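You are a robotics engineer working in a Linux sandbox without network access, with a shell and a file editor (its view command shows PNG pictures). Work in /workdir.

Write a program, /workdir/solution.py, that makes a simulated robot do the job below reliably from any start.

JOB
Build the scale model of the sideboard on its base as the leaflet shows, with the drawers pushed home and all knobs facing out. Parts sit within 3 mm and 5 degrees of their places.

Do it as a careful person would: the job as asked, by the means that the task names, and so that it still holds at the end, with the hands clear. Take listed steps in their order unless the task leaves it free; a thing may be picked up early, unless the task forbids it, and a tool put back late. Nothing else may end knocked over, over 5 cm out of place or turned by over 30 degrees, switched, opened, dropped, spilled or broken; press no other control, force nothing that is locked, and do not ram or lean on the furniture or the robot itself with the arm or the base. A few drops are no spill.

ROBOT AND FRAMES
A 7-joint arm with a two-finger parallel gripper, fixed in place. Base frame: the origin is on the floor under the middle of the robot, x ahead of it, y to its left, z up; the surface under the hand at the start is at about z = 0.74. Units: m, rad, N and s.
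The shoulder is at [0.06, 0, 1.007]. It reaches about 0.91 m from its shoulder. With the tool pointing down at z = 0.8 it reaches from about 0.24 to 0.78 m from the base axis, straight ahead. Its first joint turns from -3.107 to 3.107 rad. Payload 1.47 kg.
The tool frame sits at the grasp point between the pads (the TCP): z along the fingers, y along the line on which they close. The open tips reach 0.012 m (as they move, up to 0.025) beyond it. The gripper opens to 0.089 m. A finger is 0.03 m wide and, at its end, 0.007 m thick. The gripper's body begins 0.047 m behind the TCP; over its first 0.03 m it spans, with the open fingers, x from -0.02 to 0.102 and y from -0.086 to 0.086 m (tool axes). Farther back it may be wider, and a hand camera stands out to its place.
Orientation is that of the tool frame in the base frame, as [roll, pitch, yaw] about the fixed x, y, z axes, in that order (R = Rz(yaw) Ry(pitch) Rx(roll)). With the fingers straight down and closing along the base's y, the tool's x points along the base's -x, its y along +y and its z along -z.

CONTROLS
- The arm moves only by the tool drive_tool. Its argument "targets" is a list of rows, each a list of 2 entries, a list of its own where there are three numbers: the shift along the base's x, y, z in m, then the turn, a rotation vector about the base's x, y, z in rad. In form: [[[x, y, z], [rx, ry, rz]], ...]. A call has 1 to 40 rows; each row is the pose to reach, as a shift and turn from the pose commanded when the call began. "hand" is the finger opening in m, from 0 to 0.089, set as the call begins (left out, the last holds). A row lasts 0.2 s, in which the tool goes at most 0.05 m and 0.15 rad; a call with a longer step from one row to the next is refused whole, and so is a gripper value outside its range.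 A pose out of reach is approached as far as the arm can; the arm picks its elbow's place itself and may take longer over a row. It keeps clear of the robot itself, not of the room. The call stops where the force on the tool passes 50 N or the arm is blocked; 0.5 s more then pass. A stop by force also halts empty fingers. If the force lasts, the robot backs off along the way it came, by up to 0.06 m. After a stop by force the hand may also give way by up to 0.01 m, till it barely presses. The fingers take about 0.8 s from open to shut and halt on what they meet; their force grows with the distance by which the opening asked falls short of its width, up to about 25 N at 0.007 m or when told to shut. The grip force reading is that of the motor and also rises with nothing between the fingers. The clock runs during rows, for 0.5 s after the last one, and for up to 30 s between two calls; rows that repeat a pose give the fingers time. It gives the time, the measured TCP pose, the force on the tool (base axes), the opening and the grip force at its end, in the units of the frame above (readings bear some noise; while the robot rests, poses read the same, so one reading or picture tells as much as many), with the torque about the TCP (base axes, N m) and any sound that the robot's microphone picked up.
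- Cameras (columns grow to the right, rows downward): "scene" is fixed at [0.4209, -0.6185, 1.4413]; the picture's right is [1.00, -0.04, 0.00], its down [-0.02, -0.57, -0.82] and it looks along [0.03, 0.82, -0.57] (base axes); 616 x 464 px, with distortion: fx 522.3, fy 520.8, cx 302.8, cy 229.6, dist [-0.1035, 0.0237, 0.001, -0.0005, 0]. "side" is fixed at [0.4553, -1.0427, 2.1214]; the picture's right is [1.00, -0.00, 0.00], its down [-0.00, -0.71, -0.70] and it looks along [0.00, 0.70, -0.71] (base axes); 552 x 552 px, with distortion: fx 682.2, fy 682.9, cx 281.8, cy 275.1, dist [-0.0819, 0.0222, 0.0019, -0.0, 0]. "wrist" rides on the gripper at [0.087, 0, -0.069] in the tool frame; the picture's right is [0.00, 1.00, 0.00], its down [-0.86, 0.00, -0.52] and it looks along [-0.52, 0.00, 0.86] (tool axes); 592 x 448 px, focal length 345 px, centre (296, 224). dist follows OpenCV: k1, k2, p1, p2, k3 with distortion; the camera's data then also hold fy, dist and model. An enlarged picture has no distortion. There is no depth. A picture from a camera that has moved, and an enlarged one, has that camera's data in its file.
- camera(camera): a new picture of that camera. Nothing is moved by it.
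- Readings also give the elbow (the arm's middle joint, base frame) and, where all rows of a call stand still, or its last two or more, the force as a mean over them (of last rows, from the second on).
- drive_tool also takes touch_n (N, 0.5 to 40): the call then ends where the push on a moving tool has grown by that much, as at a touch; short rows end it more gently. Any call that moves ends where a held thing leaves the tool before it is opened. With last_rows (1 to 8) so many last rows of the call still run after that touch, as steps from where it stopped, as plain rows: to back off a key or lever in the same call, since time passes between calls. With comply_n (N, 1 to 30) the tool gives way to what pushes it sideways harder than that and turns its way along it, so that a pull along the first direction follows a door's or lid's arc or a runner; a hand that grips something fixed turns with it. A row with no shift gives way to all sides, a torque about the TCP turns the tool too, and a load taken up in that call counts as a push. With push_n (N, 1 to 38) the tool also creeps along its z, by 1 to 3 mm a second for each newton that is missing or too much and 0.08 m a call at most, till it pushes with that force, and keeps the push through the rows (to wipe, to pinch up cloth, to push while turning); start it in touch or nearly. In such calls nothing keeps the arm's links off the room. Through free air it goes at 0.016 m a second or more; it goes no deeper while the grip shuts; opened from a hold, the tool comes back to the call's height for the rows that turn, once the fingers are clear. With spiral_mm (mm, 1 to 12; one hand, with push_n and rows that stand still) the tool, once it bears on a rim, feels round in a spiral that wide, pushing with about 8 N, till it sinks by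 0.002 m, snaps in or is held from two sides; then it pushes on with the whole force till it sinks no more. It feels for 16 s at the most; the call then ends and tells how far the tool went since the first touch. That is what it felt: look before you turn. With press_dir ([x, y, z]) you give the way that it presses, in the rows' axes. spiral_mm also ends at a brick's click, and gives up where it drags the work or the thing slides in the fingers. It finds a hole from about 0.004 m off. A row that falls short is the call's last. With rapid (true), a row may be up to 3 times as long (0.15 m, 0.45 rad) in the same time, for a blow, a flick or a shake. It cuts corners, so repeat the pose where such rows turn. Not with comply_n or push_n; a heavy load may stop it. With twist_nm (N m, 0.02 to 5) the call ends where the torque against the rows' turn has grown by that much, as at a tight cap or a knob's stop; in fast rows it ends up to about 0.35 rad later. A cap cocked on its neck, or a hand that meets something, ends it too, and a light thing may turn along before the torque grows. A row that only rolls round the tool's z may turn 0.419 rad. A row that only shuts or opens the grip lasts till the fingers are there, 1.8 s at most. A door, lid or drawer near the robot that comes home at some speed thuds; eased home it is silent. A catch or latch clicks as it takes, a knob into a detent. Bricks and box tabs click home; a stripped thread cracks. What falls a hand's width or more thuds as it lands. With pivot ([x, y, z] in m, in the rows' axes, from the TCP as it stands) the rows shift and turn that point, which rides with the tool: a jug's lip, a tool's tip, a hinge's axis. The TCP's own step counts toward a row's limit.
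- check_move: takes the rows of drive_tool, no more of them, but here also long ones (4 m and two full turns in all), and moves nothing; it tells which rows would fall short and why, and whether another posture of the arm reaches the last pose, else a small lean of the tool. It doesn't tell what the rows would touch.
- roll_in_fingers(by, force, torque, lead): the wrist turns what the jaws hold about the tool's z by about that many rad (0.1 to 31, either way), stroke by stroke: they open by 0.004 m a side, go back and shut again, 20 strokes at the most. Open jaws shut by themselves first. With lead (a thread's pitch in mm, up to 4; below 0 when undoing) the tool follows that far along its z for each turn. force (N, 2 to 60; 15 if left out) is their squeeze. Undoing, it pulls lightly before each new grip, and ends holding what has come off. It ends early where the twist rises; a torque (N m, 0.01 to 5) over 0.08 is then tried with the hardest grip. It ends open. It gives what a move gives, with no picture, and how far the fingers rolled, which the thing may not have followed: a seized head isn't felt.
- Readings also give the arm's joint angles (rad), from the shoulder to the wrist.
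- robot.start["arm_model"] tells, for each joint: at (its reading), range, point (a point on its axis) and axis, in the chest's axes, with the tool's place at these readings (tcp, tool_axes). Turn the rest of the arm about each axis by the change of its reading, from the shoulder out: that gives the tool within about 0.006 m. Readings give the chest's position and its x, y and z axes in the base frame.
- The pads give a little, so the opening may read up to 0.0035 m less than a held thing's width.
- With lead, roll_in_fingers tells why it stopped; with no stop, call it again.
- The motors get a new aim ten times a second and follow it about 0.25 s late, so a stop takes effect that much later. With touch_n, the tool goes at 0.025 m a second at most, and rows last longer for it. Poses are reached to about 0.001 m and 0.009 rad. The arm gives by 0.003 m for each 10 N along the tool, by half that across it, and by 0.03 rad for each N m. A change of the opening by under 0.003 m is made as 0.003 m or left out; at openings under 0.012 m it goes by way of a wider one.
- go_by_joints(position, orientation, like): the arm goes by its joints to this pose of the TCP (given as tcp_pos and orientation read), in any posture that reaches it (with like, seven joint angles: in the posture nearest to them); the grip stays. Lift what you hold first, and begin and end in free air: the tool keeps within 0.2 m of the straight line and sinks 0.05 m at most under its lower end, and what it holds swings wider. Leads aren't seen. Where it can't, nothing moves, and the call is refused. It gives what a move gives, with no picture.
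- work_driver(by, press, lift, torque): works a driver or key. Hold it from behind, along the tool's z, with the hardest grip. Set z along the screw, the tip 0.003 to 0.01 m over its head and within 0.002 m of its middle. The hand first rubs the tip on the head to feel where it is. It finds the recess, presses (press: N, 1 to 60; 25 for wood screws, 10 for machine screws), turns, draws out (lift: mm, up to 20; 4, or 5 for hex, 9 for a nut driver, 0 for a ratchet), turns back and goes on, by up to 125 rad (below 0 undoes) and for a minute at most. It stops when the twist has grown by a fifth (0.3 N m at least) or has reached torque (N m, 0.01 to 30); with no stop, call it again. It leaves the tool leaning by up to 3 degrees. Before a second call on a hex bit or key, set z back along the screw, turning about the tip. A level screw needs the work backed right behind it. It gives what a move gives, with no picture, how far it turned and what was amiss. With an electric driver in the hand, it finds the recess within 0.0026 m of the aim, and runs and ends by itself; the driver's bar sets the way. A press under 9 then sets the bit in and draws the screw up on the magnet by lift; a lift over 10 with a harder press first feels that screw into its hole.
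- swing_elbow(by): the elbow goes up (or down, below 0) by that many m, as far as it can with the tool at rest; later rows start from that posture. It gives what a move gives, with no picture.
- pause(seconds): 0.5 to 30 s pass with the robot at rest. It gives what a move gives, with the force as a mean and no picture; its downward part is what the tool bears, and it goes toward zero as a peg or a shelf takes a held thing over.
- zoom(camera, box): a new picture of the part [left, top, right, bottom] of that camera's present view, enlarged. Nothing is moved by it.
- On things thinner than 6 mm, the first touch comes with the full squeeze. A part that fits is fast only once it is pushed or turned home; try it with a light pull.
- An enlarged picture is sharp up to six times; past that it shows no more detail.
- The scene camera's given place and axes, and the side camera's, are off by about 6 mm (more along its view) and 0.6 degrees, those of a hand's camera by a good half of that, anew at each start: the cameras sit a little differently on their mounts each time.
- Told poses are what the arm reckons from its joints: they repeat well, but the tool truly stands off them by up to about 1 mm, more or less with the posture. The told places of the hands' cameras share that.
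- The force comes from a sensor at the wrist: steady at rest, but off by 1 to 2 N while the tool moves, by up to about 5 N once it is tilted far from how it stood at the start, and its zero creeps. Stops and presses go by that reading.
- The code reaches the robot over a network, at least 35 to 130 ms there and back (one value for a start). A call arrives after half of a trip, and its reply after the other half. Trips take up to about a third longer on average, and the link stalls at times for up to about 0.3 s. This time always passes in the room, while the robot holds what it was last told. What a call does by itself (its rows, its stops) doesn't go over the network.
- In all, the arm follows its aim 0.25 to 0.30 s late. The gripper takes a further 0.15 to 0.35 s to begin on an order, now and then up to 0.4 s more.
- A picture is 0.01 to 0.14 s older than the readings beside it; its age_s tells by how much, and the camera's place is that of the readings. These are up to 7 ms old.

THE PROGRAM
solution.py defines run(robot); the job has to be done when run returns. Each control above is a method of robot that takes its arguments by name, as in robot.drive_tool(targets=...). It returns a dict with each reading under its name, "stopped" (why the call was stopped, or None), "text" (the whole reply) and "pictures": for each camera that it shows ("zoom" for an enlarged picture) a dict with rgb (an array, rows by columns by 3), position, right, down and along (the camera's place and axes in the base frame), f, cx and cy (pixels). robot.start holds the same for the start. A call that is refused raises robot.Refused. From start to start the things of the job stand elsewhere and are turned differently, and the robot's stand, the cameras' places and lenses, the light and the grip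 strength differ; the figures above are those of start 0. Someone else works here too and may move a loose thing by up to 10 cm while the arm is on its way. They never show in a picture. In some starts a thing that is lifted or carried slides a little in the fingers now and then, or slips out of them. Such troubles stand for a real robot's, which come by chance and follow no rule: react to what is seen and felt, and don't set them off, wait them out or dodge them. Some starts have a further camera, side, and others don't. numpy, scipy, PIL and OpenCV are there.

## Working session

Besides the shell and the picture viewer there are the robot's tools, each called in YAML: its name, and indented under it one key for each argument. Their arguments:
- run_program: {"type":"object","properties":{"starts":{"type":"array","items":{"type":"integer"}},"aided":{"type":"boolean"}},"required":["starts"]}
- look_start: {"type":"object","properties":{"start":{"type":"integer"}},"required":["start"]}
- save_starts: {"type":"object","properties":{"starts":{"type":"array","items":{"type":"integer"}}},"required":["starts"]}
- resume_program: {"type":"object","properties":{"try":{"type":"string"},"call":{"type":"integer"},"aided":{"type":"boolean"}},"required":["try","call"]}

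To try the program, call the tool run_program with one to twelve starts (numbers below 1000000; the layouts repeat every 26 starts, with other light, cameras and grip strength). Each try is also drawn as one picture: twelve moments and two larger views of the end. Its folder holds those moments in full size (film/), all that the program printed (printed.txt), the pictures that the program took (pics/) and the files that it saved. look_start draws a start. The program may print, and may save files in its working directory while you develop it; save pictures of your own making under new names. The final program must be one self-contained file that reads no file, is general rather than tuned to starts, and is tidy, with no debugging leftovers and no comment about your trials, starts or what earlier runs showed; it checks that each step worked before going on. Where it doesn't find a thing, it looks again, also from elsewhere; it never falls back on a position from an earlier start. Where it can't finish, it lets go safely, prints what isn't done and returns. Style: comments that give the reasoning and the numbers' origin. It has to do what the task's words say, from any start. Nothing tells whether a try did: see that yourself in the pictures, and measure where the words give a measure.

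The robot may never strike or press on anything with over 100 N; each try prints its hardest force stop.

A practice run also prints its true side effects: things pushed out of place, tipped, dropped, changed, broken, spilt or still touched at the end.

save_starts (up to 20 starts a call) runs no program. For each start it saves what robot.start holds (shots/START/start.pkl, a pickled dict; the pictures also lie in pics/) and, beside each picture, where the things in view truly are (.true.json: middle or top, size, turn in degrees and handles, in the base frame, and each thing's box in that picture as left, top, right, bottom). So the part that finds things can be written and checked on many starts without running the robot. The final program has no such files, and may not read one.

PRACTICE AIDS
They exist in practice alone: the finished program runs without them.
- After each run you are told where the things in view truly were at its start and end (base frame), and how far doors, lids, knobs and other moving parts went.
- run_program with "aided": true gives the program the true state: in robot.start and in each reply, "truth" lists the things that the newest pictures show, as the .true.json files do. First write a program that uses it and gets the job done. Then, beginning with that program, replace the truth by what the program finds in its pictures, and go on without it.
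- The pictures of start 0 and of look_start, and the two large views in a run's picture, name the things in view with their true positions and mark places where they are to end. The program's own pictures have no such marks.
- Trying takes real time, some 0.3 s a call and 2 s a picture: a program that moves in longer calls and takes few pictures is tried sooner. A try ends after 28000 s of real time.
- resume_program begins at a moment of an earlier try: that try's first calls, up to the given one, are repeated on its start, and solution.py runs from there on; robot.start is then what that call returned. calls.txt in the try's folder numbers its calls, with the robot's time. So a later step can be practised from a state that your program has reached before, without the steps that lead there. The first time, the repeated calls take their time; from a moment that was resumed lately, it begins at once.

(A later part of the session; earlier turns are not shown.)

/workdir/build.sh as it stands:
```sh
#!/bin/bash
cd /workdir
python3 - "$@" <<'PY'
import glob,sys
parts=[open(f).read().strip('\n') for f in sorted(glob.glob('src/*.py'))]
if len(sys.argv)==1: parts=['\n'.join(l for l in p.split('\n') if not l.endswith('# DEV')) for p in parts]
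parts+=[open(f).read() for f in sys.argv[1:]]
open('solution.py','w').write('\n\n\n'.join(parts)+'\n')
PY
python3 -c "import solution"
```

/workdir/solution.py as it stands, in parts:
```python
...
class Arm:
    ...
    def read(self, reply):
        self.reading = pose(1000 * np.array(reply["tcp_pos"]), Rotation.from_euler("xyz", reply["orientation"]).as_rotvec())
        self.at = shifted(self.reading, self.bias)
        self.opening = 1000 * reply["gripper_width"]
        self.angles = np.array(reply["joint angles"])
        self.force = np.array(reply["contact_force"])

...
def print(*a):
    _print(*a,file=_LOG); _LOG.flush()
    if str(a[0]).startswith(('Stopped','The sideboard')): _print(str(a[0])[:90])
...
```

```bash
cd /workdir && cat src/b_vision.py
```

```text
# ---------------------------------------------------------------------------- pictures

def edge_field(image):
    """Edge direction (as a doubled angle) times a strength that saturates at 1.

    Gradients count relative to the brightness, so that shade and exposure matter little. Steps
    under about 3 % a pixel, such as wood grain and noise, stay weak.
    """
    image = cv2.GaussianBlur(image, (0, 0), 0.7)
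    scale = 8 * (image.mean(2, keepdims=True) + 40)
    gx, gy = cv2.Sobel(image, cv2.CV_32F, 1, 0) / scale, cv2.Sobel(image, cv2.CV_32F, 0, 1) / scale
    xx, yy, xy = (gx * gx).mean(2), (gy * gy).mean(2), (gx * gy).mean(2)
    field = np.dstack([xx - yy, 2 * xy]) / (xx + yy + 0.03 ** 2)[..., None]
    return cv2.GaussianBlur(field.astype(np.float32), (0, 0), 0.6)


def doubled(normals):
    return np.stack([normals[..., 0] ** 2 - normals[..., 1] ** 2, 2 * normals[..., 0] * normals[..., 1]], axis=-1)


def told_camera(picture):
    frame = np.eye(4)
    frame[:3, :3] = Rotation.from_matrix(np.c_[picture["right"], picture["down"], picture["along"]]).as_matrix()
    frame[:3, 3] = 1000 * np.asarray(picture["position"])
    return frame


class Lens:
    """How the camera really sits, as a correction to its told pose; shared by all views."""

    def __init__(self):
        self.offset = np.eye(4)


class View:
    """One picture; robot holds the parts of the robot that may be in its way."""

    def __init__(self, picture, lens, robot=Solids()):
        self.image = picture["rgb"].astype(np.float32)
        self.size = np.array(self.image.shape[1::-1])
        self.focal, self.centre = picture["f"], np.array([picture["cx"], picture["cy"]])
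        self.told, self.lens, self.robot = told_camera(picture), lens, robot

    @property
    def camera(self):
        return self.told @ self.lens.offset

    def pixels(self, seen):
        """Array coordinates of points that are given in the camera's frame."""
        return seen[..., :2] / np.maximum(seen[..., 2:], 1.0) * self.focal + self.centre - 0.5

    def shows(self, points, blockers):
        seen = apply(inverse(self.camera), points)
        pixels = self.pixels(seen)
        shown = (seen[:, 2] > 10) & (pixels > 3).all(1) & (pixels < self.size - 4).all(1)
        shown[shown] = ~(blockers + self.robot).hide(points[shown], self.camera[:3, 3])
        return shown

    def colours(self, points):
        where = self.pixels(apply(inverse(self.camera), points)).astype(np.float32)
        return cv2.remap(self.image, where[None], None, cv2.INTER_LINEAR)[0]

    def edges(self, shape, frame, blockers):
        """The shape's edge points that show: their places on it, normals in the picture, weights."""
        to_camera = inverse(self.camera) @ frame
        towards = inverse(to_camera)[:3, 3] - shape.points
        towards /= np.linalg.norm(towards, axis=1, keepdims=True)
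        facing = np.einsum("nkj,nj->nk", shape.normals, towards)
        use = (facing.max(1) > 0.03) & (np.abs((towards * shape.tangents).sum(1)) < 0.985)
        outside = shape.points + 0.25 * shape.normals.sum(1)
        use[use] = self.shows(apply(frame, outside[use]), blockers + shape.solids.at(frame))
        normals, facing = shape.normals[use], facing[use]
        # A chamfer has two edges. The one that shows best is the outline, or else the one
        # beside the face that looks up less, since the light comes from above.
        lit = normals @ frame[2, :3]
        outline = facing.min(1) < 0
        darker = np.where(np.abs(lit[:, 0] - lit[:, 1]) > 0.3, lit.argmin(1), facing.argmin(1))
        on_face = np.where(outline, np.where(facing.sum(1) > 0, facing.argmin(1), facing.argmax(1)), darker)
        points = shape.points[use] - shape.chamfers[use, None] * normals[np.arange(len(normals)), 1 - on_face]
        along = self.pixels(apply(to_camera, points + shape.tangents[use])) - self.pixels(apply(to_camera, points))
        along /= np.linalg.norm(along, axis=1, keepdims=True) + 1e-9
        return points, along[:, ::-1] * (1, -1), shape.weights[use]

    def crossings(self, seen, normals, reach):
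        """The four strongest picture edges within reach (mm) of each point, along its normal."""
        pixels = self.pixels(seen)
        span = max(reach * self.focal / np.median(seen[:, 2]), 3.0)
        step = max(span / 12, 0.5)
        offsets = step * np.arange(-round(span / step) - 2, round(span / step) + 3)
        image = cv2.GaussianBlur(self.image, (0, 0), max(0.6, 0.7 * step))
        across = pixels[:, None] + offsets[:, None] * normals[:, None]
        sideways = max(1.5, step) * (normals[:, ::-1] * (1, -1))[:, None]
        profile = sum(cv2.remap(image, (across + k * sideways).astype(np.float32), None, cv2.INTER_LINEAR,
                                borderMode=cv2.BORDER_REPLICATE) for k in (-1, 0, 1)) / 3
        slope = np.sqrt(((profile[:, 2:] - profile[:, :-2]) ** 2).mean(2)) * max(1.0, 1 / step)
        before, here, after = slope[:, :-2], slope[:, 1:-1], slope[:, 2:]
        strength = np.where((here > before) & (here >= after), here / (profile[:, 2:-2].mean(2) + 40), 0)
        vertex = offsets[2:-2] + step * 0.5 * (before - after) / np.minimum(before - 2 * here + after, -1e-6)
        best = np.argsort(-strength, axis=1)[:, :4]
        strength = np.take_along_axis(strength, best, 1)
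        strength = np.where(strength > 0.03, strength ** 2 / (strength ** 2 + 0.08 ** 2), 0)
        return (pixels * normals).sum(1, keepdims=True) + np.take_along_axis(vertex, best, 1), strength

    def plan(self, ground, size, height):
        """The picture laid out on a level plane; ground maps the plan's pixels to the robot's x, y."""
        columns, rows = np.meshgrid(np.arange(size[0]), np.arange(size[1]))
        points = np.dstack([np.dstack([columns, rows, np.ones_like(rows)]) @ ground.T, np.full(rows.shape, height)])
        where = self.pixels(apply(inverse(self.camera), points)).astype(np.float32)
        free = np.ones(self.image.shape[:2], np.uint8)
        for corners in self.robot.grown(3.0).corners():
            seen = apply(inverse(self.camera), corners)
            if seen[:, 2].min() > 10:
                cv2.fillConvexPoly(free, cv2.convexHull(self.pixels(seen).astype(np.int32)), 0)
        valid = cv2.erode(cv2.remap(free, where, None, cv2.INTER_NEAREST), np.ones((5, 5)))
        return cv2.remap(self.image, where, None, cv2.INTER_LINEAR), valid


class Camera:
    """One of the cameras. The fixed ones distort, except in enlarged pictures, so they always enlarge."""

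    def __init__(self, robot, name):
        self.robot, self.name, self.lens = robot, name, Lens()
        self.whole = View(robot.start["pictures"][name], self.lens)

    def picture(self, frame, points, margin):
        """A picture from the told pose, enlarged as far as it holds the points with a margin (mm)."""
        whole = self.whole
        low, high = np.zeros(2), whole.size
        seen = apply(inverse(frame @ self.lens.offset), np.reshape(points, (-1, 3)))
        seen = seen[seen[:, 2] > 20]
        if len(seen):
            pixels, rim = whole.pixels(seen), margin * whole.focal / seen[:, 2:]
            low, high = np.clip([(pixels - rim).min(0), (pixels + rim).max(0)], 0, whole.size)
        zoom = np.clip((whole.size / np.maximum(high - low, 1)).min(), 1.0, 6.0)
        if zoom < 1.1 and self.name == "wrist":
            return self.robot.camera(camera=self.name)["pictures"][self.name]
        half = whole.size / max(zoom, 1.1) / 2
        middle = np.clip((low + high) / 2, half, whole.size - half)
        box = np.r_[middle - half, middle + half].round().astype(int).tolist()
        return self.robot.zoom(camera=self.name, box=box)["pictures"]["zoom"]


# ---------------------------------------------------------------------------- fitting shapes

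class Fit:
    """A fitted pose; score is the share of the shown edges that the pictures bear out."""

    def __init__(self, frame, score=0.0, shown=0.0):
        self.frame, self.score, self.shown = frame, score, shown

    @property
    def evidence(self):
        """Borne edges count for the fit and missed ones against it; chance bears out up to half."""
        return self.shown * (self.score - 0.55)


def leeway(x, y, z, about_x, about_y, about_z):
    """Spreads of a pose in mm and degrees, as a vector in mm and radians."""
    return np.r_[x, y, z, np.radians([about_x, about_y, about_z])]


def refine(views, shape, start, spread, blockers, pivot=None, reaches=(2.0, 1.0, 0.6), calibrate=False):
    """Moves the shape until its edges lie on those in the pictures.

    spread is how far it may be from start, along and about the axes of pivot (the robot's axes
    at the shape's origin by default). With calibrate, the camera's seat is fitted as well.
    """
    pivot = pose(start[:3, 3]) if pivot is None else pivot
    seat = leeway(5, 5, 5, 0.6, 0.6, 0.6) if calibrate else np.full(6, 1e-6)
    prior = np.diag(1 / np.r_[spread, seat] ** 2)
    lens, first_seat = views[0].lens, views[0].lens.offset
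    change, frame = np.zeros(12), start
    for reach in reaches:
        found = []
        for view in views:
            points, normals, weights = view.edges(shape, frame, blockers)
            if len(points) > 3:
                seen = apply(inverse(view.camera) @ frame, points)
                found.append((view, points, normals, weights, *view.crossings(seen, normals, reach)))
        if not found:
            return Fit(start)
        for width in reach * np.array([0.6, 0.5, 0.4, 0.3, 0.25]):
            normal, right, borne, shown = prior.copy(), -prior @ change, 0.0, 0.0
            for view, points, normals, weights, places, strengths in found:
                seen = apply(inverse(view.camera) @ frame, points)
                pixel = seen[:, 2:] / view.focal
                misses = (places - (view.pixels(seen) * normals).sum(1, keepdims=True)) * pixel
                trust = strengths / (1 + (misses / np.maximum(width, 0.7 * pixel)) ** 2) ** 2
                pick = np.arange(len(points)), trust.argmax(1)
                # Errors along one edge are alike, so each point is given a generous 0.3 mm.
                weight = weights * trust[pick] / (0.3 ** 2 + pixel[:, 0] ** 2)
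                slope = np.c_[normals, -(normals * seen[:, :2]).sum(1) / seen[:, 2]]
                pivoted = slope @ (inverse(view.camera) @ pivot)[:3, :3]
                lever = apply(inverse(pivot) @ frame, points) - change[:3]
                rows = np.c_[pivoted, np.cross(lever, pivoted), -slope, -np.cross(seen, slope)]
                normal += rows.T @ (weight[:, None] * rows)
                right += rows.T @ (weight * misses[pick])
                hit = (np.abs(misses) < np.maximum(0.4, pixel)) * np.minimum(1.0, 2 * strengths)
                borne, shown = borne + weights @ hit.max(1), shown + weights.sum()
            change += np.linalg.solve(normal, right)
            frame = pivot @ pose(change[:3], change[3:6]) @ inverse(pivot) @ start
            if calibrate:
                lens.offset = first_seat @ pose(change[6:9], change[9:])
    return Fit(frame, borne / shown, shown)


def search(views, shape, start, spans, blockers, pivot=None, step=1.0, keep=3):
    """Tries a grid of poses within spans of start (as in refine) and gives the best distinct ones."""
    pivot = pose(start[:3, 3]) if pivot is None else pivot
    to_pivot = inverse(pivot) @ start
    seen = [(view, *view.edges(shape, start, blockers)) for view in views]
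    seen = [entry for entry in seen if len(entry[1]) > 3]
    if not seen:
        return []
    lever = np.linalg.norm(apply(to_pivot, np.concatenate([entry[1] for entry in seen])), axis=1)
    steps = np.r_[[step] * 3, [1.5 * step / np.percentile(lever, 85)] * 3]
    grids = [s * np.arange(-int(span / s), int(span / s) + 1) for span, s in zip(spans, steps)]
    shifts = np.array(list(itertools.product(*grids[:3])))
    turns = np.array(list(itertools.product(*grids[3:])))
    scores = np.zeros((len(turns), len(shifts)))
    for view, *edges in seen:
        points, normals, weights = (column[::len(edges[0]) // 250 + 1] for column in edges)
        to_camera = inverse(view.camera) @ pivot
        points = apply(to_pivot, points)
        shrink = min(1.0, 1.3 / step * np.median(apply(to_camera, points)[:, 2]) / view.focal)
        field = edge_field(cv2.resize(view.image, None, fx=shrink, fy=shrink, interpolation=cv2.INTER_AREA))
        wanted = doubled(normals) * weights[:, None]
        for k, turn in enumerate(turns):
            moved = apply(to_camera @ pose(turn=turn), points) + (shifts @ to_camera[:3, :3].T)[:, None]
            where = ((view.pixels(moved) + 0.5) * shrink - 0.5).astype(np.float32)
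            scores[k] += np.einsum("snk,nk->s", cv2.remap(field, where, None, cv2.INTER_LINEAR), wanted)
    best = []
    for index in np.argsort(-scores, axis=None)[:300]:
        change = np.r_[shifts[index % len(shifts)], turns[index // len(shifts)]]
        if len(best) < keep and all(np.abs((change - other) / steps).max() > 2.5 for other in best):
            best.append(change)
    return [pivot @ pose(change[:3], change[3:]) @ to_pivot for change in best]


def locate(views, shape, start, spans, spread, blockers, pivot=None, step=1.0):
    """Search, then refine; gives the fit that the pictures bear out best."""
    guesses = search(views, shape, start, spans, blockers, pivot, step)
    fits = [refine(views, shape, guess, spread, blockers, pivot, (2 * step, 1.0, 0.6)) for guess in guesses]
    return max(fits, key=lambda fit: fit.score, default=Fit(start))


class Strays:
    """The edges in a set of views that none of the known things accounts for."""

    def __init__(self, views, middle, known):
        self.views, self.fields, self.scales, self.known = views, [], [], solids_of(known)
        for view in views:
            # At 1.5 mm a pixel, a board's two faces still have an edge each.
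            scale = min(1.0, np.linalg.norm(middle - view.camera[:3, 3]) / view.focal / 1.5)
            field = edge_field(cv2.resize(view.image, None, fx=scale, fy=scale, interpolation=cv2.INTER_AREA))
            explained = np.zeros(field.shape[:2], np.uint8)
            for thing in known:
                points = view.edges(thing.shape, thing.frame, self.known)[0]
                for pixel in (view.pixels(apply(inverse(view.camera) @ thing.frame, points)) + 0.5) * scale:
                    cv2.circle(explained, pixel.astype(int).tolist(), 2, 1, -1)
            self.fields.append(field * (explained == 0)[..., None])
            self.scales.append(scale)

    def sample(self, points, blur):
        """For each view: its camera's axes, the points as it sees them, and the edge field there."""
        for view, field, scale in zip(self.views, self.fields, self.scales):
            seen = apply(inverse(view.camera), points)
            where = ((view.pixels(seen) + 0.5) * scale - 0.5).astype(np.float32)
            yield view.camera[:3, :3], seen, cv2.remap(cv2.GaussianBlur(field, (0, 0), blur), where, None, cv2.INTER_LINEAR)

    def lines(self, points, count):
        """Those of the points that most surely lie on an edge, and its direction at each.

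        An edge in a picture puts the true one in a plane through the camera. On a true edge the
        planes of all views share one direction.
        """
        spread = 0.0
        for axes, seen, value in self.sample(points, 0.5):
            angle = np.arctan2(value[..., 1], value[..., 0]) / 2
            normals = np.dstack([np.cos(angle), np.sin(angle)])
            planes = np.dstack([normals, -(normals * seen[..., :2]).sum(2) / seen[..., 2]]) @ axes.T
            spread = spread + np.einsum("mn,mni,mnj->mnij", np.linalg.norm(value, axis=2) / (planes ** 2).sum(2), planes, planes)
        spread, points = spread.reshape(-1, 3, 3), points.reshape(-1, 3)
        strong = np.argsort(-np.trace(spread, axis1=1, axis2=2))[:10 * count]
        strong = strong[~self.known.grown(1.0).contain(points[strong])]
        sizes, directions = np.linalg.eigh(spread[strong])
        best = np.argsort(sizes @ (10, -2, -1))[:count]
        return points[strong[best]], directions[best, :, 0]

    def support(self, shape, turns, shifts, blur):
        """How well a box lies on them at each pose. It needs edges that run two ways, in several views."""
        sample = np.linspace(0, len(shape.points) - 1, 64).astype(int)
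        axes, total = turns.as_matrix().transpose(0, 2, 1), 0.0
        for camera, seen, value in self.sample(shape.points[sample] @ axes + shifts[:, None], blur):
            ahead = shape.tangents[sample] @ axes @ camera
            along = ahead[..., :2] - seen[..., :2] * ahead[..., 2:] / seen[..., 2:]
            total = total - (value * doubled(along)).sum(2) / ((along ** 2).sum(2) + 0.05)
        ways = np.sqrt(np.maximum(total, 0) ** 2 @ shape.tangents[sample])
        return ways.sum(1) ** 2 - (ways ** 2).sum(1)

    def poses(self, shape, low, high, allowed):
        """Likely poses of a box that lies any way round between the corners low and high.

        Each first guess has one of its edges on a found line. The better ones climb by small changes.
        """
        random = np.random.default_rng(0)
        points, directions = self.lines(random.uniform(low, high, (800, 1000, 3)), 3000)
        found, edge = random.integers(len(points), size=60000), random.integers(len(shape.points), size=60000)
        between = np.cross(shape.tangents[edge], directions[found])
        between *= (np.arccos((shape.tangents[edge] * directions[found]).sum(1)) / np.linalg.norm(between, axis=1))[:, None]
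        turns = Rotation.from_rotvec(directions[found] * random.uniform(0, 2 * np.pi, (len(found), 1))) * Rotation.from_rotvec(between)
        shifts = points[found] - turns.apply(shape.points[edge])
        for keep, brood, blur, step in ((1500, 1, 2.0, 0), (300, 20, 1.6, 5), (100, 60, 1.2, 4), (40, 100, 0.8, 3), (40, 100, 0.6, 1.5)):
            parents = np.repeat(np.arange(len(shifts)), brood)
            # Steps come in all sizes, and the first child of each parent is its copy.
            size = step * random.uniform(size=(len(parents), 1)) * (np.arange(len(parents)) % brood > 0)[:, None]
            turns = turns[parents] * Rotation.from_rotvec(size * random.normal(0, 0.025, (len(parents), 3)))
            shifts = shifts[parents] + size * random.normal(size=(len(parents), 3))
            scores = np.concatenate([self.support(shape, turns[k:k + 6000], shifts[k:k + 6000], blur)
                                     for k in range(0, len(shifts), 6000)])
            chosen = []
            for k in (brood * np.arange(len(scores) // brood) + scores.reshape(-1, brood).argmax(1))[
                    np.argsort(-scores.reshape(-1, brood).max(1))]:
                crowd = (np.linalg.norm(shifts[chosen] - shifts[k], axis=1) < 8).sum()
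                if crowd <= keep // 100 and allowed(pose(shifts[k], turns[int(k)].as_rotvec())):
                    chosen.append(k)
                    if len(chosen) == keep:
                        break
            turns, shifts = turns[chosen], shifts[chosen]
        return [pose(shift, turn) for shift, turn in zip(shifts, turns.as_rotvec())]


class Plan:
    """A rectangle of the bench in which shapes are looked for at any place and heading."""

    PIXEL = 2.0

    def __init__(self, views, frame, xs, ys):
        self.views, self.frame, self.fields = views, frame, {}
        self.size = (int((xs[1] - xs[0]) / self.PIXEL), int((ys[1] - ys[0]) / self.PIXEL))
        self.ground = np.c_[self.PIXEL * frame[:2, :2], apply(frame, (xs[0], ys[0], 0))[:2]]

    def field(self, height):
        """Edges at this height agree between the views; those at other heights smear out."""
        if height not in self.fields:
            plans = [view.plan(self.ground, self.size, height) for view in self.views]
            total = sum(edge_field(image) * valid[..., None] for image, valid in plans)
            count = np.maximum(sum(valid for _, valid in plans), 1)[..., None]
            self.fields[height] = cv2.GaussianBlur((total / count).astype(np.float32), (0, 0), 0.8)
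        return self.fields[height]

    def candidates(self, shape, rest, count, headings=360):
        """The likeliest poses of the shape when it rests as in rest, by the edges of its top faces."""
        points, tangents = apply(rest, shape.points), shape.tangents @ rest[:3, :3].T
        above = apply(rest, shape.points + 0.25 * shape.normals.sum(1))
        top = ((shape.normals @ rest[2, :3]).max(1) > 0.4) & (np.abs(tangents[:, 2]) < 0.2)
        top &= ~shape.solids.at(rest).hide(above, above + 500 * Z) & (points[:, 2] > TABLE + 2)
        levels = []
        while top.any() and len(levels) < 2:
            level = max((top & (np.abs(points[:, 2] - z) < 5.5) for z in np.unique(points[top, 2].round())), key=np.sum)
            if not levels or level.sum() > 0.3 * levels[0].sum():
                levels.append(level)
            top &= ~level
        radius = np.linalg.norm(points[:, :2], axis=1).max()
        half = int(radius / self.PIXEL) + 2
        best, best_heading = np.full(self.size[::-1], -1.0), np.zeros(self.size[::-1])
        for angle in np.linspace(0, headings, int(np.radians(headings) * radius / 4.0), endpoint=False):
            turn, score = spin(Z, angle)[:2, :2], 0.0
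            for level in levels:
                kernel = np.zeros((2 * half + 1, 2 * half + 1, 2), np.float32)
                cells = np.round(points[level, :2] @ turn.T / self.PIXEL).astype(int) + half
                np.add.at(kernel, (cells[:, 1], cells[:, 0]), -doubled(tangents[level, :2] @ turn.T))
                field = self.field(round(np.median(points[level, 2])))
                score = score + sum(cv2.filter2D(field[..., k], -1, kernel[..., k], borderType=cv2.BORDER_CONSTANT)
                                    for k in (0, 1))
            best_heading[score > best] = angle
            best = np.maximum(best, score)
        peaks = np.argwhere((best == cv2.dilate(best, np.ones((7, 7)))) & (best > 0))
        peaks = sorted(peaks, key=lambda peak: -best[tuple(peak)])[:count]
        offset = heading(self.frame[:3, 0])
        return [pose((*self.ground @ (column, row, 1), 0)) @ spin(Z, offset + best_heading[row, column]) @ rest
                for row, column in peaks]
```

```bash
cd /workdir && ./build.sh && awk 'length>120' solution.py | wc -l; awk 'length>130' solution.py | wc -l; wc -l solution.py; (dev/py -m pyflakes solution.py || dev/py -m flake8 --version) 2>&1 | head; cat dev/py; grep -nE "start [0-9]|trial|earlier run|tested|practice|DEV|print" solution.py
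```

```text
59
7
2289 solution.py
python3.13: No module named pyflakes
python3.13: No module named flake8
#!/bin/bash
export OMP_NUM_THREADS=1 OPENBLAS_NUM_THREADS=1 PYTHONPATH=$PYTHONPATH:/workdir
cd /workdir; exec python3 "$@"
2243:                print(f"Trying again: {trouble}.")
2264:                        print(f"Leaving this place for now: {trouble}.")
2282:        print(f"Stopped: {trouble}. Not in place: {', '.join(missing)}.")
2287:        print("The sideboard is built.")
```

```bash
cd /workdir && for f in src/*.py; do awk -v f=${f:4:1} 'length>120 && !/# DEV$/ {print f":"NR": "$0}' $f; done | sed -E 's/: +/: /' ; cat > /tmp/unused.py <<'EOF'
import ast,collections,re
src=open('solution.py').read(); t=ast.parse(src)
words=collections.Counter(re.findall(r'\w+',src))
for n in ast.walk(t):
    if isinstance(n,(ast.FunctionDef,ast.ClassDef)) and words[n.name]<2: print('unused def',n.name)
    if isinstance(n,ast.FunctionDef):
        loads={x.id for x in ast.walk(n) if isinstance(x,ast.Name) and isinstance(x.ctx,ast.Load)}
        for a in n.args.args+n.args.kwonlyargs:
            if a.arg not in loads and a.arg not in('self','cls'): print('unused arg',n.name,a.arg)
        for x in ast.walk(n):
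            if isinstance(x,ast.Name) and isinstance(x.ctx,ast.Store) and x.id not in loads and x.id!='_': print('unused var',n.name,x.id)
st={x.attr for x in ast.walk(t) if isinstance(x,ast.Attribute) and isinstance(x.ctx,ast.Store)}
ld={x.attr for x in ast.walk(t) if isinstance(x,ast.Attribute) and isinstance(x.ctx,ast.Load)}
print('attrs',st-ld)
for n in t.body:
    if isinstance(n,ast.Assign):
        for x in ast.walk(n):
            if isinstance(x,ast.Name) and isinstance(x.ctx,ast.Store) and words[x.id]<2: print('unused const',x.id)
EOF
python3 /tmp/unused.py; grep -n "rub(" solution.py
```

```text
a:76: return pose((start + share * (goal - start))[:3, 3], share * turn_of(goal @ inverse(start))) @ pose(turn=turn_of(start))
a:245: HAND_BODY = Solids.of([block(46, 100, (-85, -47)), block((-60, 45), 100, (-290, -85)), block((45, 112), 50, (-140, -47))])
b:269: yield view.camera[:3, :3], seen, cv2.remap(cv2.GaussianBlur(field, (0, 0), blur), where, None, cv2.INTER_LINEAR)
b:282: spread = spread + np.einsum("mn,mni,mnj->mnij", np.linalg.norm(value, axis=2) / (planes ** 2).sum(2), planes, planes)
b:310: between *= (np.arccos((shape.tangents[edge] * directions[found]).sum(1)) / np.linalg.norm(between, axis=1))[:, None]
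b:311: turns = Rotation.from_rotvec(directions[found] * random.uniform(0, 2 * np.pi, (len(found), 1))) * Rotation.from_rotvec(between)
b:313: for keep, brood, blur, step in ((1500, 1, 2.0, 0), (300, 20, 1.6, 5), (100, 60, 1.2, 4), (40, 100, 0.8, 3), (40, 100, 0.6, 1.5)):
c:112: self.bias, self.normal, self.right = np.zeros(3), np.diag(np.repeat([0.15 / 0.7, 0.15 / 3], 3) ** 2), np.zeros(6)
c:118: self.reading = pose(1000 * np.array(reply["tcp_pos"]), Rotation.from_euler("xyz", reply["orientation"]).as_rotvec())
c:163: rows.append([((last[:3, 3] - self.aim[:3, 3]) / 1000).tolist(), turn_of(last @ inverse(self.aim)).tolist()])
c:210: """Goes by the joints, high over the bench, into the posture with the elbow up and the camera on the far side."""
c:254: return room(tool) > min([margin] + [gap - 1.5 + 0.5 * np.linalg.norm((tool - end)[:2, 3]) for end, gap in ends])
c:260: if all(clear(tool, margin) for start, end in itertools.pairwise(path) for tool in line(start, end, 22.0)):
d:71: return sorted((grasp for grasp in distinct if hand(max(grasp.opening - 2, grasp.width + 1)).at(grasp.tool).gap(self.shape.solids) > 0),
d:101: handles += [Handle((-3, y, z), -X, Y, 14, (6.5,), 5, steepest=0) for y in (-21, 21) for z in (-61.5, 61.5) if len(sides) < 2]
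d:104: return Kind(name, Shape(blocks), (10, 80, 90), [Z] * (len(sides) - 1), handles, sorted(rests, key=lambda rest: abs(rest[2, 1])))
d:123: handles += [Handle((0, 2 * side, 0), side * Y, axis, width, (depth,), cost + (width == WIDEST), steepest=steepest)
d:145: block(52, (33, 36), (-20.5, 15.5)), block(52, (-31, 33), (-20.5, -17.5))]), (59, 72, 39), (),
d:176: self.kind, self.frame, self.way, self.stroke, self.shorts, self.holder = kind, frame, way, stroke, shorts, holder
d:237: [Shape([block(length, 4, 89, 0.8)], spacing=5.0) for length in (98, 98, 68, 68, 98, 98)], (102, 4.8),
e:23: """The pose, but level if a board lies nearly so, and on the bench if it nearly touches: a fit is less exact than that."""
e:57: part.shape.solids.at(shifted(part.frame, 6 * Z)).gap(other.solids()) > min(0, part.solids().gap(other.solids())) - 2
e:61: self.arm.travel(self.arm.view_poses(point, away, self.obstacles(), **choices)[0], self.obstacles(), opening=WIDEST)
e:104: return [refine([view], BASE, guess, leeway(6, 6, 3, 0.3, 0.3, 4), Solids(), reaches=(8, 5, 3, 2)) for view in views]
e:169: """Poses, square to the base, on patches of this size that are free for the part; those within easy reach first."""
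e:195: found = self.detect(plan, kind.shape, [resting(kind.shape)], count, self.fixtures + holders + parts, **options)
e:222: kinds = max(itertools.permutations(holder.kinds), key=lambda order: sum(fits[entry].evidence for entry in enumerate(order)))
e:277: whole = Shape.joined([(thing.shape, inverse(holder.frame) @ thing.frame) for thing in moving if thing is not missing])
e:292: fit = locate(views, other.shape, other.frame, leeway(3, 3, 0, 0, 12 * (other.kind in (END, DIVIDER)), 0),
e:315: return sorted((fit for fit in fits if room(fit.frame, overlap) and kind.shape.solids.at(fit.frame).gap(blockers) < 5),
e:326: best = max([stay] + [fit for fit in fits if fit.evidence > 50], key=lambda fit: fit.evidence + 30 * (fit is stay))
e:335: turns = [turn for _, turn in sorted(zip(kind.size, (spin(Y, 90), spin(X, 90), UPRIGHT)), key=lambda side: side[0])]
e:337: guesses = [guess for rest in rests[:1 if kind is PLANK else 3] for guess in plan.candidates(kind.body, rest, 10, 180)]
e:340: guesses += [guess for guess in raised if bearers.contain(guess[None, :3, 3] - kind.size.min() / 2 * Z)[0]][:6]
e:352: guesses += strays.poses(part.kind.body, np.r_[middle[:2] - span, TABLE], middle + (span, span, 75), room)[:8]
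f:35: self.start = turned(shifted(frame @ grasp.tool, (grasp.depth - under) * up + gap / 2 * normal), edge, axis, swing)
f:78: visits = sum(np.exp(-(distance(tool, other) / 30) ** 2 - (angle_between(tool, other) / 20) ** 2) for other in self.tried)
f:82: """0 if the hand is free to come to this pose along the way and to leave it upwards; it grows as room gets short."""
f:155: for along, face in itertools.product((0, 50 - x, x - 50) if x > y else (0,), (0, 180)[:1 + (part.kind is DOOR)]):
f:172: patch, turns = ((390, 70), [0]) if kind is PLANK else ([0.8 * np.linalg.norm(kind.size) + 15] * 2, range(0, 360, 45))
f:194: costs = [stage.cost + self.effort_at(stage, goal @ inverse(held), grasp, obstacles)[0] for stage, goal in options]
f:203: free = part.shape.solids.at(shifted(toppled(part), shift)).gap(others) > 0 and self.bench.inside(end[:3, 3]) > 25
f:208: tool = self.press_on(part, part.frame[:3, 3] + ahead, -Z, [pose(share * shift) for share in (0.25, 0.5, 0.75, 1)])
f:215: ways, best, limit = [(self.bench.base.frame @ spin(Z, angle))[:3, 0] for angle in range(-90, 270, 45)], None, 20.0
f:229: for lean, turn, axis in itertools.product((0, -15, 15, -30, 30, -45, 45), (0, 90, 180, 270, 45, 135, 225, 315), (X, Y)):
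f:296: moved = locate([view], guide, place.frame, leeway(10, 10, 0, 0, 0, 4), leeway(2, 2, 0.3, 0.03, 0.03, 1), blockers)
f:306: What tells its ways round apart may have been hidden while it lay. Chance gives a wrong way up to 10 more evidence.
f:326: # Flat between the pads, it can only slide along them and turn about their normal; pinched at a slant, it may skew.
f:362: leeway(2, 2, 0.4 * slack, 0.5 * slack, 0.5 * slack, 1.5), self.bench.obstacles(part), step=grid)
f:377: fit = locate(views, part.shape, place.frame, leeway(*(2 + 11 * along), 0, 1.2, 0), leeway(*(1 + along), 1, 1, 1),
f:413: arm.follow(line(arm.aim, rolled(tool, 1, -5), 1.5) + [rolled(tool, 1, angle) for angle in (-5, -4, -3, -2, -1, 0, 0)])
f:485: """From 3 mm before the place's stroke, goes in till the part is short of home by so much; gives whether it got there."""
f:516: for offset in np.dot([(0, 0), *sorted(itertools.product(range(-3, 4), repeat=2), key=np.linalg.norm)[:25]], across):
f:537: side = max((-1, 1), key=lambda side: fingers(WIDEST).at(shifted(rolled(arm.aim, side, 11), 4 * Z)).gap(self.bench.obstacles(self.part)))
f:586: arm.rub([shifted(arm.aim, spin(Z, 360 * radius)[:3, 0] * radius) for radius in np.linspace(0.5, 3.5, 36)], 5.0)
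f:612: stuck = place and place.contains(arm.at @ self.held) and arm.feel(shifted(arm.aim, -place.way * place.stroke), 8.0) > 5
f:647: """The next step towards filling the place. Parts that have strayed come first: they may lean on their fellows."""
f:648: way_in = sum((place.kind.body.solids.at(shifted(place.frame, -share * place.stroke * place.way)) for share in (0, 1)), Solids())
f:688: return [place for place in places if not any(part.seated and place.holds(part.frame) for part in self.bench.parts)]
unused def __add__
attrs set()
840:    def rub(self, path, force, **options):
1999:            arm.rub([arm.aim] * 3, 11.0)
2027:        arm.rub([shifted(frame, (part.frame - frame)[2, 3] * Z) @ held for frame in line(part.frame, end, 5.0)], 6.0)
2152:            arm.rub([shifted(arm.aim, spin(Z, 360 * radius)[:3, 0] * radius) for radius in np.linspace(0.5, 3.5, 36)], 5.0)
```

```bash
cd /workdir; wc -l src/*.py; cat build.sh; for f in src/*.py; do awk 'length>120 && !/# DEV$/ {print FILENAME":"NR": "$0}' $f; done
```

```text
   260 src/a_geom.py
   384 src/b_vision.py
   294 src/c_arm.py
   244 src/d_kit.py
   383 src/e_bench.py
   724 src/f_job.py
  2289 total
#!/bin/bash
cd /workdir
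python3 - "$@" <<'PY'
import glob,sys
parts=[open(f).read().strip('\n') for f in sorted(glob.glob('src/*.py'))]
if len(sys.argv)==1: parts=['\n'.join(l for l in p.split('\n') if not l.endswith('# DEV')) for p in parts]
parts+=[open(f).read() for f in sys.argv[1:]]
open('solution.py','w').write('\n\n\n'.join(parts)+'\n')
PY
python3 -c "import solution"
src/a_geom.py:76:     return pose((start + share * (goal - start))[:3, 3], share * turn_of(goal @ inverse(start))) @ pose(turn=turn_of(start))
src/a_geom.py:245: HAND_BODY = Solids.of([block(46, 100, (-85, -47)), block((-60, 45), 100, (-290, -85)), block((45, 112), 50, (-140, -47))])
src/b_vision.py:269:             yield view.camera[:3, :3], seen, cv2.remap(cv2.GaussianBlur(field, (0, 0), blur), where, None, cv2.INTER_LINEAR)
src/b_vision.py:282:             spread = spread + np.einsum("mn,mni,mnj->mnij", np.linalg.norm(value, axis=2) / (planes ** 2).sum(2), planes, planes)
src/b_vision.py:310:         between *= (np.arccos((shape.tangents[edge] * directions[found]).sum(1)) / np.linalg.norm(between, axis=1))[:, None]
src/b_vision.py:311:         turns = Rotation.from_rotvec(directions[found] * random.uniform(0, 2 * np.pi, (len(found), 1))) * Rotation.from_rotvec(between)
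src/b_vision.py:313:         for keep, brood, blur, step in ((1500, 1, 2.0, 0), (300, 20, 1.6, 5), (100, 60, 1.2, 4), (40, 100, 0.8, 3), (40, 100, 0.6, 1.5)):
src/c_arm.py:112:         self.bias, self.normal, self.right = np.zeros(3), np.diag(np.repeat([0.15 / 0.7, 0.15 / 3], 3) ** 2), np.zeros(6)
src/c_arm.py:118:         self.reading = pose(1000 * np.array(reply["tcp_pos"]), Rotation.from_euler("xyz", reply["orientation"]).as_rotvec())
src/c_arm.py:163:                 rows.append([((last[:3, 3] - self.aim[:3, 3]) / 1000).tolist(), turn_of(last @ inverse(self.aim)).tolist()])
src/c_arm.py:210:         """Goes by the joints, high over the bench, into the posture with the elbow up and the camera on the far side."""
src/c_arm.py:254:             return room(tool) > min([margin] + [gap - 1.5 + 0.5 * np.linalg.norm((tool - end)[:2, 3]) for end, gap in ends])
src/c_arm.py:260:                 if all(clear(tool, margin) for start, end in itertools.pairwise(path) for tool in line(start, end, 22.0)):
src/d_kit.py:71:         return sorted((grasp for grasp in distinct if hand(max(grasp.opening - 2, grasp.width + 1)).at(grasp.tool).gap(self.shape.solids) > 0),
src/d_kit.py:101:     handles += [Handle((-3, y, z), -X, Y, 14, (6.5,), 5, steepest=0) for y in (-21, 21) for z in (-61.5, 61.5) if len(sides) < 2]
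src/d_kit.py:104:     return Kind(name, Shape(blocks), (10, 80, 90), [Z] * (len(sides) - 1), handles, sorted(rests, key=lambda rest: abs(rest[2, 1])))
src/d_kit.py:123:             handles += [Handle((0, 2 * side, 0), side * Y, axis, width, (depth,), cost + (width == WIDEST), steepest=steepest)
src/d_kit.py:145:                                block(52, (33, 36), (-20.5, 15.5)), block(52, (-31, 33), (-20.5, -17.5))]), (59, 72, 39), (),
src/d_kit.py:176:         self.kind, self.frame, self.way, self.stroke, self.shorts, self.holder = kind, frame, way, stroke, shorts, holder
src/d_kit.py:237:                     [Shape([block(length, 4, 89, 0.8)], spacing=5.0) for length in (98, 98, 68, 68, 98, 98)], (102, 4.8),
src/e_bench.py:23:     """The pose, but level if a board lies nearly so, and on the bench if it nearly touches: a fit is less exact than that."""
src/e_bench.py:57:             part.shape.solids.at(shifted(part.frame, 6 * Z)).gap(other.solids()) > min(0, part.solids().gap(other.solids())) - 2
src/e_bench.py:61:         self.arm.travel(self.arm.view_poses(point, away, self.obstacles(), **choices)[0], self.obstacles(), opening=WIDEST)
src/e_bench.py:104:             return [refine([view], BASE, guess, leeway(6, 6, 3, 0.3, 0.3, 4), Solids(), reaches=(8, 5, 3, 2)) for view in views]
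src/e_bench.py:169:         """Poses, square to the base, on patches of this size that are free for the part; those within easy reach first."""
src/e_bench.py:195:             found = self.detect(plan, kind.shape, [resting(kind.shape)], count, self.fixtures + holders + parts, **options)
src/e_bench.py:222:         kinds = max(itertools.permutations(holder.kinds), key=lambda order: sum(fits[entry].evidence for entry in enumerate(order)))
src/e_bench.py:277:         whole = Shape.joined([(thing.shape, inverse(holder.frame) @ thing.frame) for thing in moving if thing is not missing])
src/e_bench.py:292:                 fit = locate(views, other.shape, other.frame, leeway(3, 3, 0, 0, 12 * (other.kind in (END, DIVIDER)), 0),
src/e_bench.py:315:             return sorted((fit for fit in fits if room(fit.frame, overlap) and kind.shape.solids.at(fit.frame).gap(blockers) < 5),
src/e_bench.py:326:         best = max([stay] + [fit for fit in fits if fit.evidence > 50], key=lambda fit: fit.evidence + 30 * (fit is stay))
src/e_bench.py:335:         turns = [turn for _, turn in sorted(zip(kind.size, (spin(Y, 90), spin(X, 90), UPRIGHT)), key=lambda side: side[0])]
src/e_bench.py:337:         guesses = [guess for rest in rests[:1 if kind is PLANK else 3] for guess in plan.candidates(kind.body, rest, 10, 180)]
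src/e_bench.py:340:             guesses += [guess for guess in raised if bearers.contain(guess[None, :3, 3] - kind.size.min() / 2 * Z)[0]][:6]
src/e_bench.py:352:             guesses += strays.poses(part.kind.body, np.r_[middle[:2] - span, TABLE], middle + (span, span, 75), room)[:8]
src/f_job.py:35:         self.start = turned(shifted(frame @ grasp.tool, (grasp.depth - under) * up + gap / 2 * normal), edge, axis, swing)
src/f_job.py:78:         visits = sum(np.exp(-(distance(tool, other) / 30) ** 2 - (angle_between(tool, other) / 20) ** 2) for other in self.tried)
src/f_job.py:82:         """0 if the hand is free to come to this pose along the way and to leave it upwards; it grows as room gets short."""
src/f_job.py:155:             for along, face in itertools.product((0, 50 - x, x - 50) if x > y else (0,), (0, 180)[:1 + (part.kind is DOOR)]):
src/f_job.py:172:         patch, turns = ((390, 70), [0]) if kind is PLANK else ([0.8 * np.linalg.norm(kind.size) + 15] * 2, range(0, 360, 45))
src/f_job.py:194:             costs = [stage.cost + self.effort_at(stage, goal @ inverse(held), grasp, obstacles)[0] for stage, goal in options]
src/f_job.py:203:         free = part.shape.solids.at(shifted(toppled(part), shift)).gap(others) > 0 and self.bench.inside(end[:3, 3]) > 25
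src/f_job.py:208:                 tool = self.press_on(part, part.frame[:3, 3] + ahead, -Z, [pose(share * shift) for share in (0.25, 0.5, 0.75, 1)])
src/f_job.py:215:         ways, best, limit = [(self.bench.base.frame @ spin(Z, angle))[:3, 0] for angle in range(-90, 270, 45)], None, 20.0
src/f_job.py:229:         for lean, turn, axis in itertools.product((0, -15, 15, -30, 30, -45, 45), (0, 90, 180, 270, 45, 135, 225, 315), (X, Y)):
src/f_job.py:296:                 moved = locate([view], guide, place.frame, leeway(10, 10, 0, 0, 0, 4), leeway(2, 2, 0.3, 0.03, 0.03, 1), blockers)
src/f_job.py:306:         What tells its ways round apart may have been hidden while it lay. Chance gives a wrong way up to 10 more evidence.
src/f_job.py:326:         # Flat between the pads, it can only slide along them and turn about their normal; pinched at a slant, it may skew.
src/f_job.py:362:                                leeway(2, 2, 0.4 * slack, 0.5 * slack, 0.5 * slack, 1.5), self.bench.obstacles(part), step=grid)
src/f_job.py:377:             fit = locate(views, part.shape, place.frame, leeway(*(2 + 11 * along), 0, 1.2, 0), leeway(*(1 + along), 1, 1, 1),
src/f_job.py:413:         arm.follow(line(arm.aim, rolled(tool, 1, -5), 1.5) + [rolled(tool, 1, angle) for angle in (-5, -4, -3, -2, -1, 0, 0)])
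src/f_job.py:485:         """From 3 mm before the place's stroke, goes in till the part is short of home by so much; gives whether it got there."""
src/f_job.py:516:         for offset in np.dot([(0, 0), *sorted(itertools.product(range(-3, 4), repeat=2), key=np.linalg.norm)[:25]], across):
src/f_job.py:537:             side = max((-1, 1), key=lambda side: fingers(WIDEST).at(shifted(rolled(arm.aim, side, 11), 4 * Z)).gap(self.bench.obstacles(self.part)))
src/f_job.py:586:             arm.rub([shifted(arm.aim, spin(Z, 360 * radius)[:3, 0] * radius) for radius in np.linspace(0.5, 3.5, 36)], 5.0)
src/f_job.py:612:         stuck = place and place.contains(arm.at @ self.held) and arm.feel(shifted(arm.aim, -place.way * place.stroke), 8.0) > 5
src/f_job.py:647:         """The next step towards filling the place. Parts that have strayed come first: they may lean on their fellows."""
src/f_job.py:648:         way_in = sum((place.kind.body.solids.at(shifted(place.frame, -share * place.stroke * place.way)) for share in (0, 1)), Solids())
src/f_job.py:688:         return [place for place in places if not any(part.seated and place.holds(part.frame) for part in self.bench.parts)]
```

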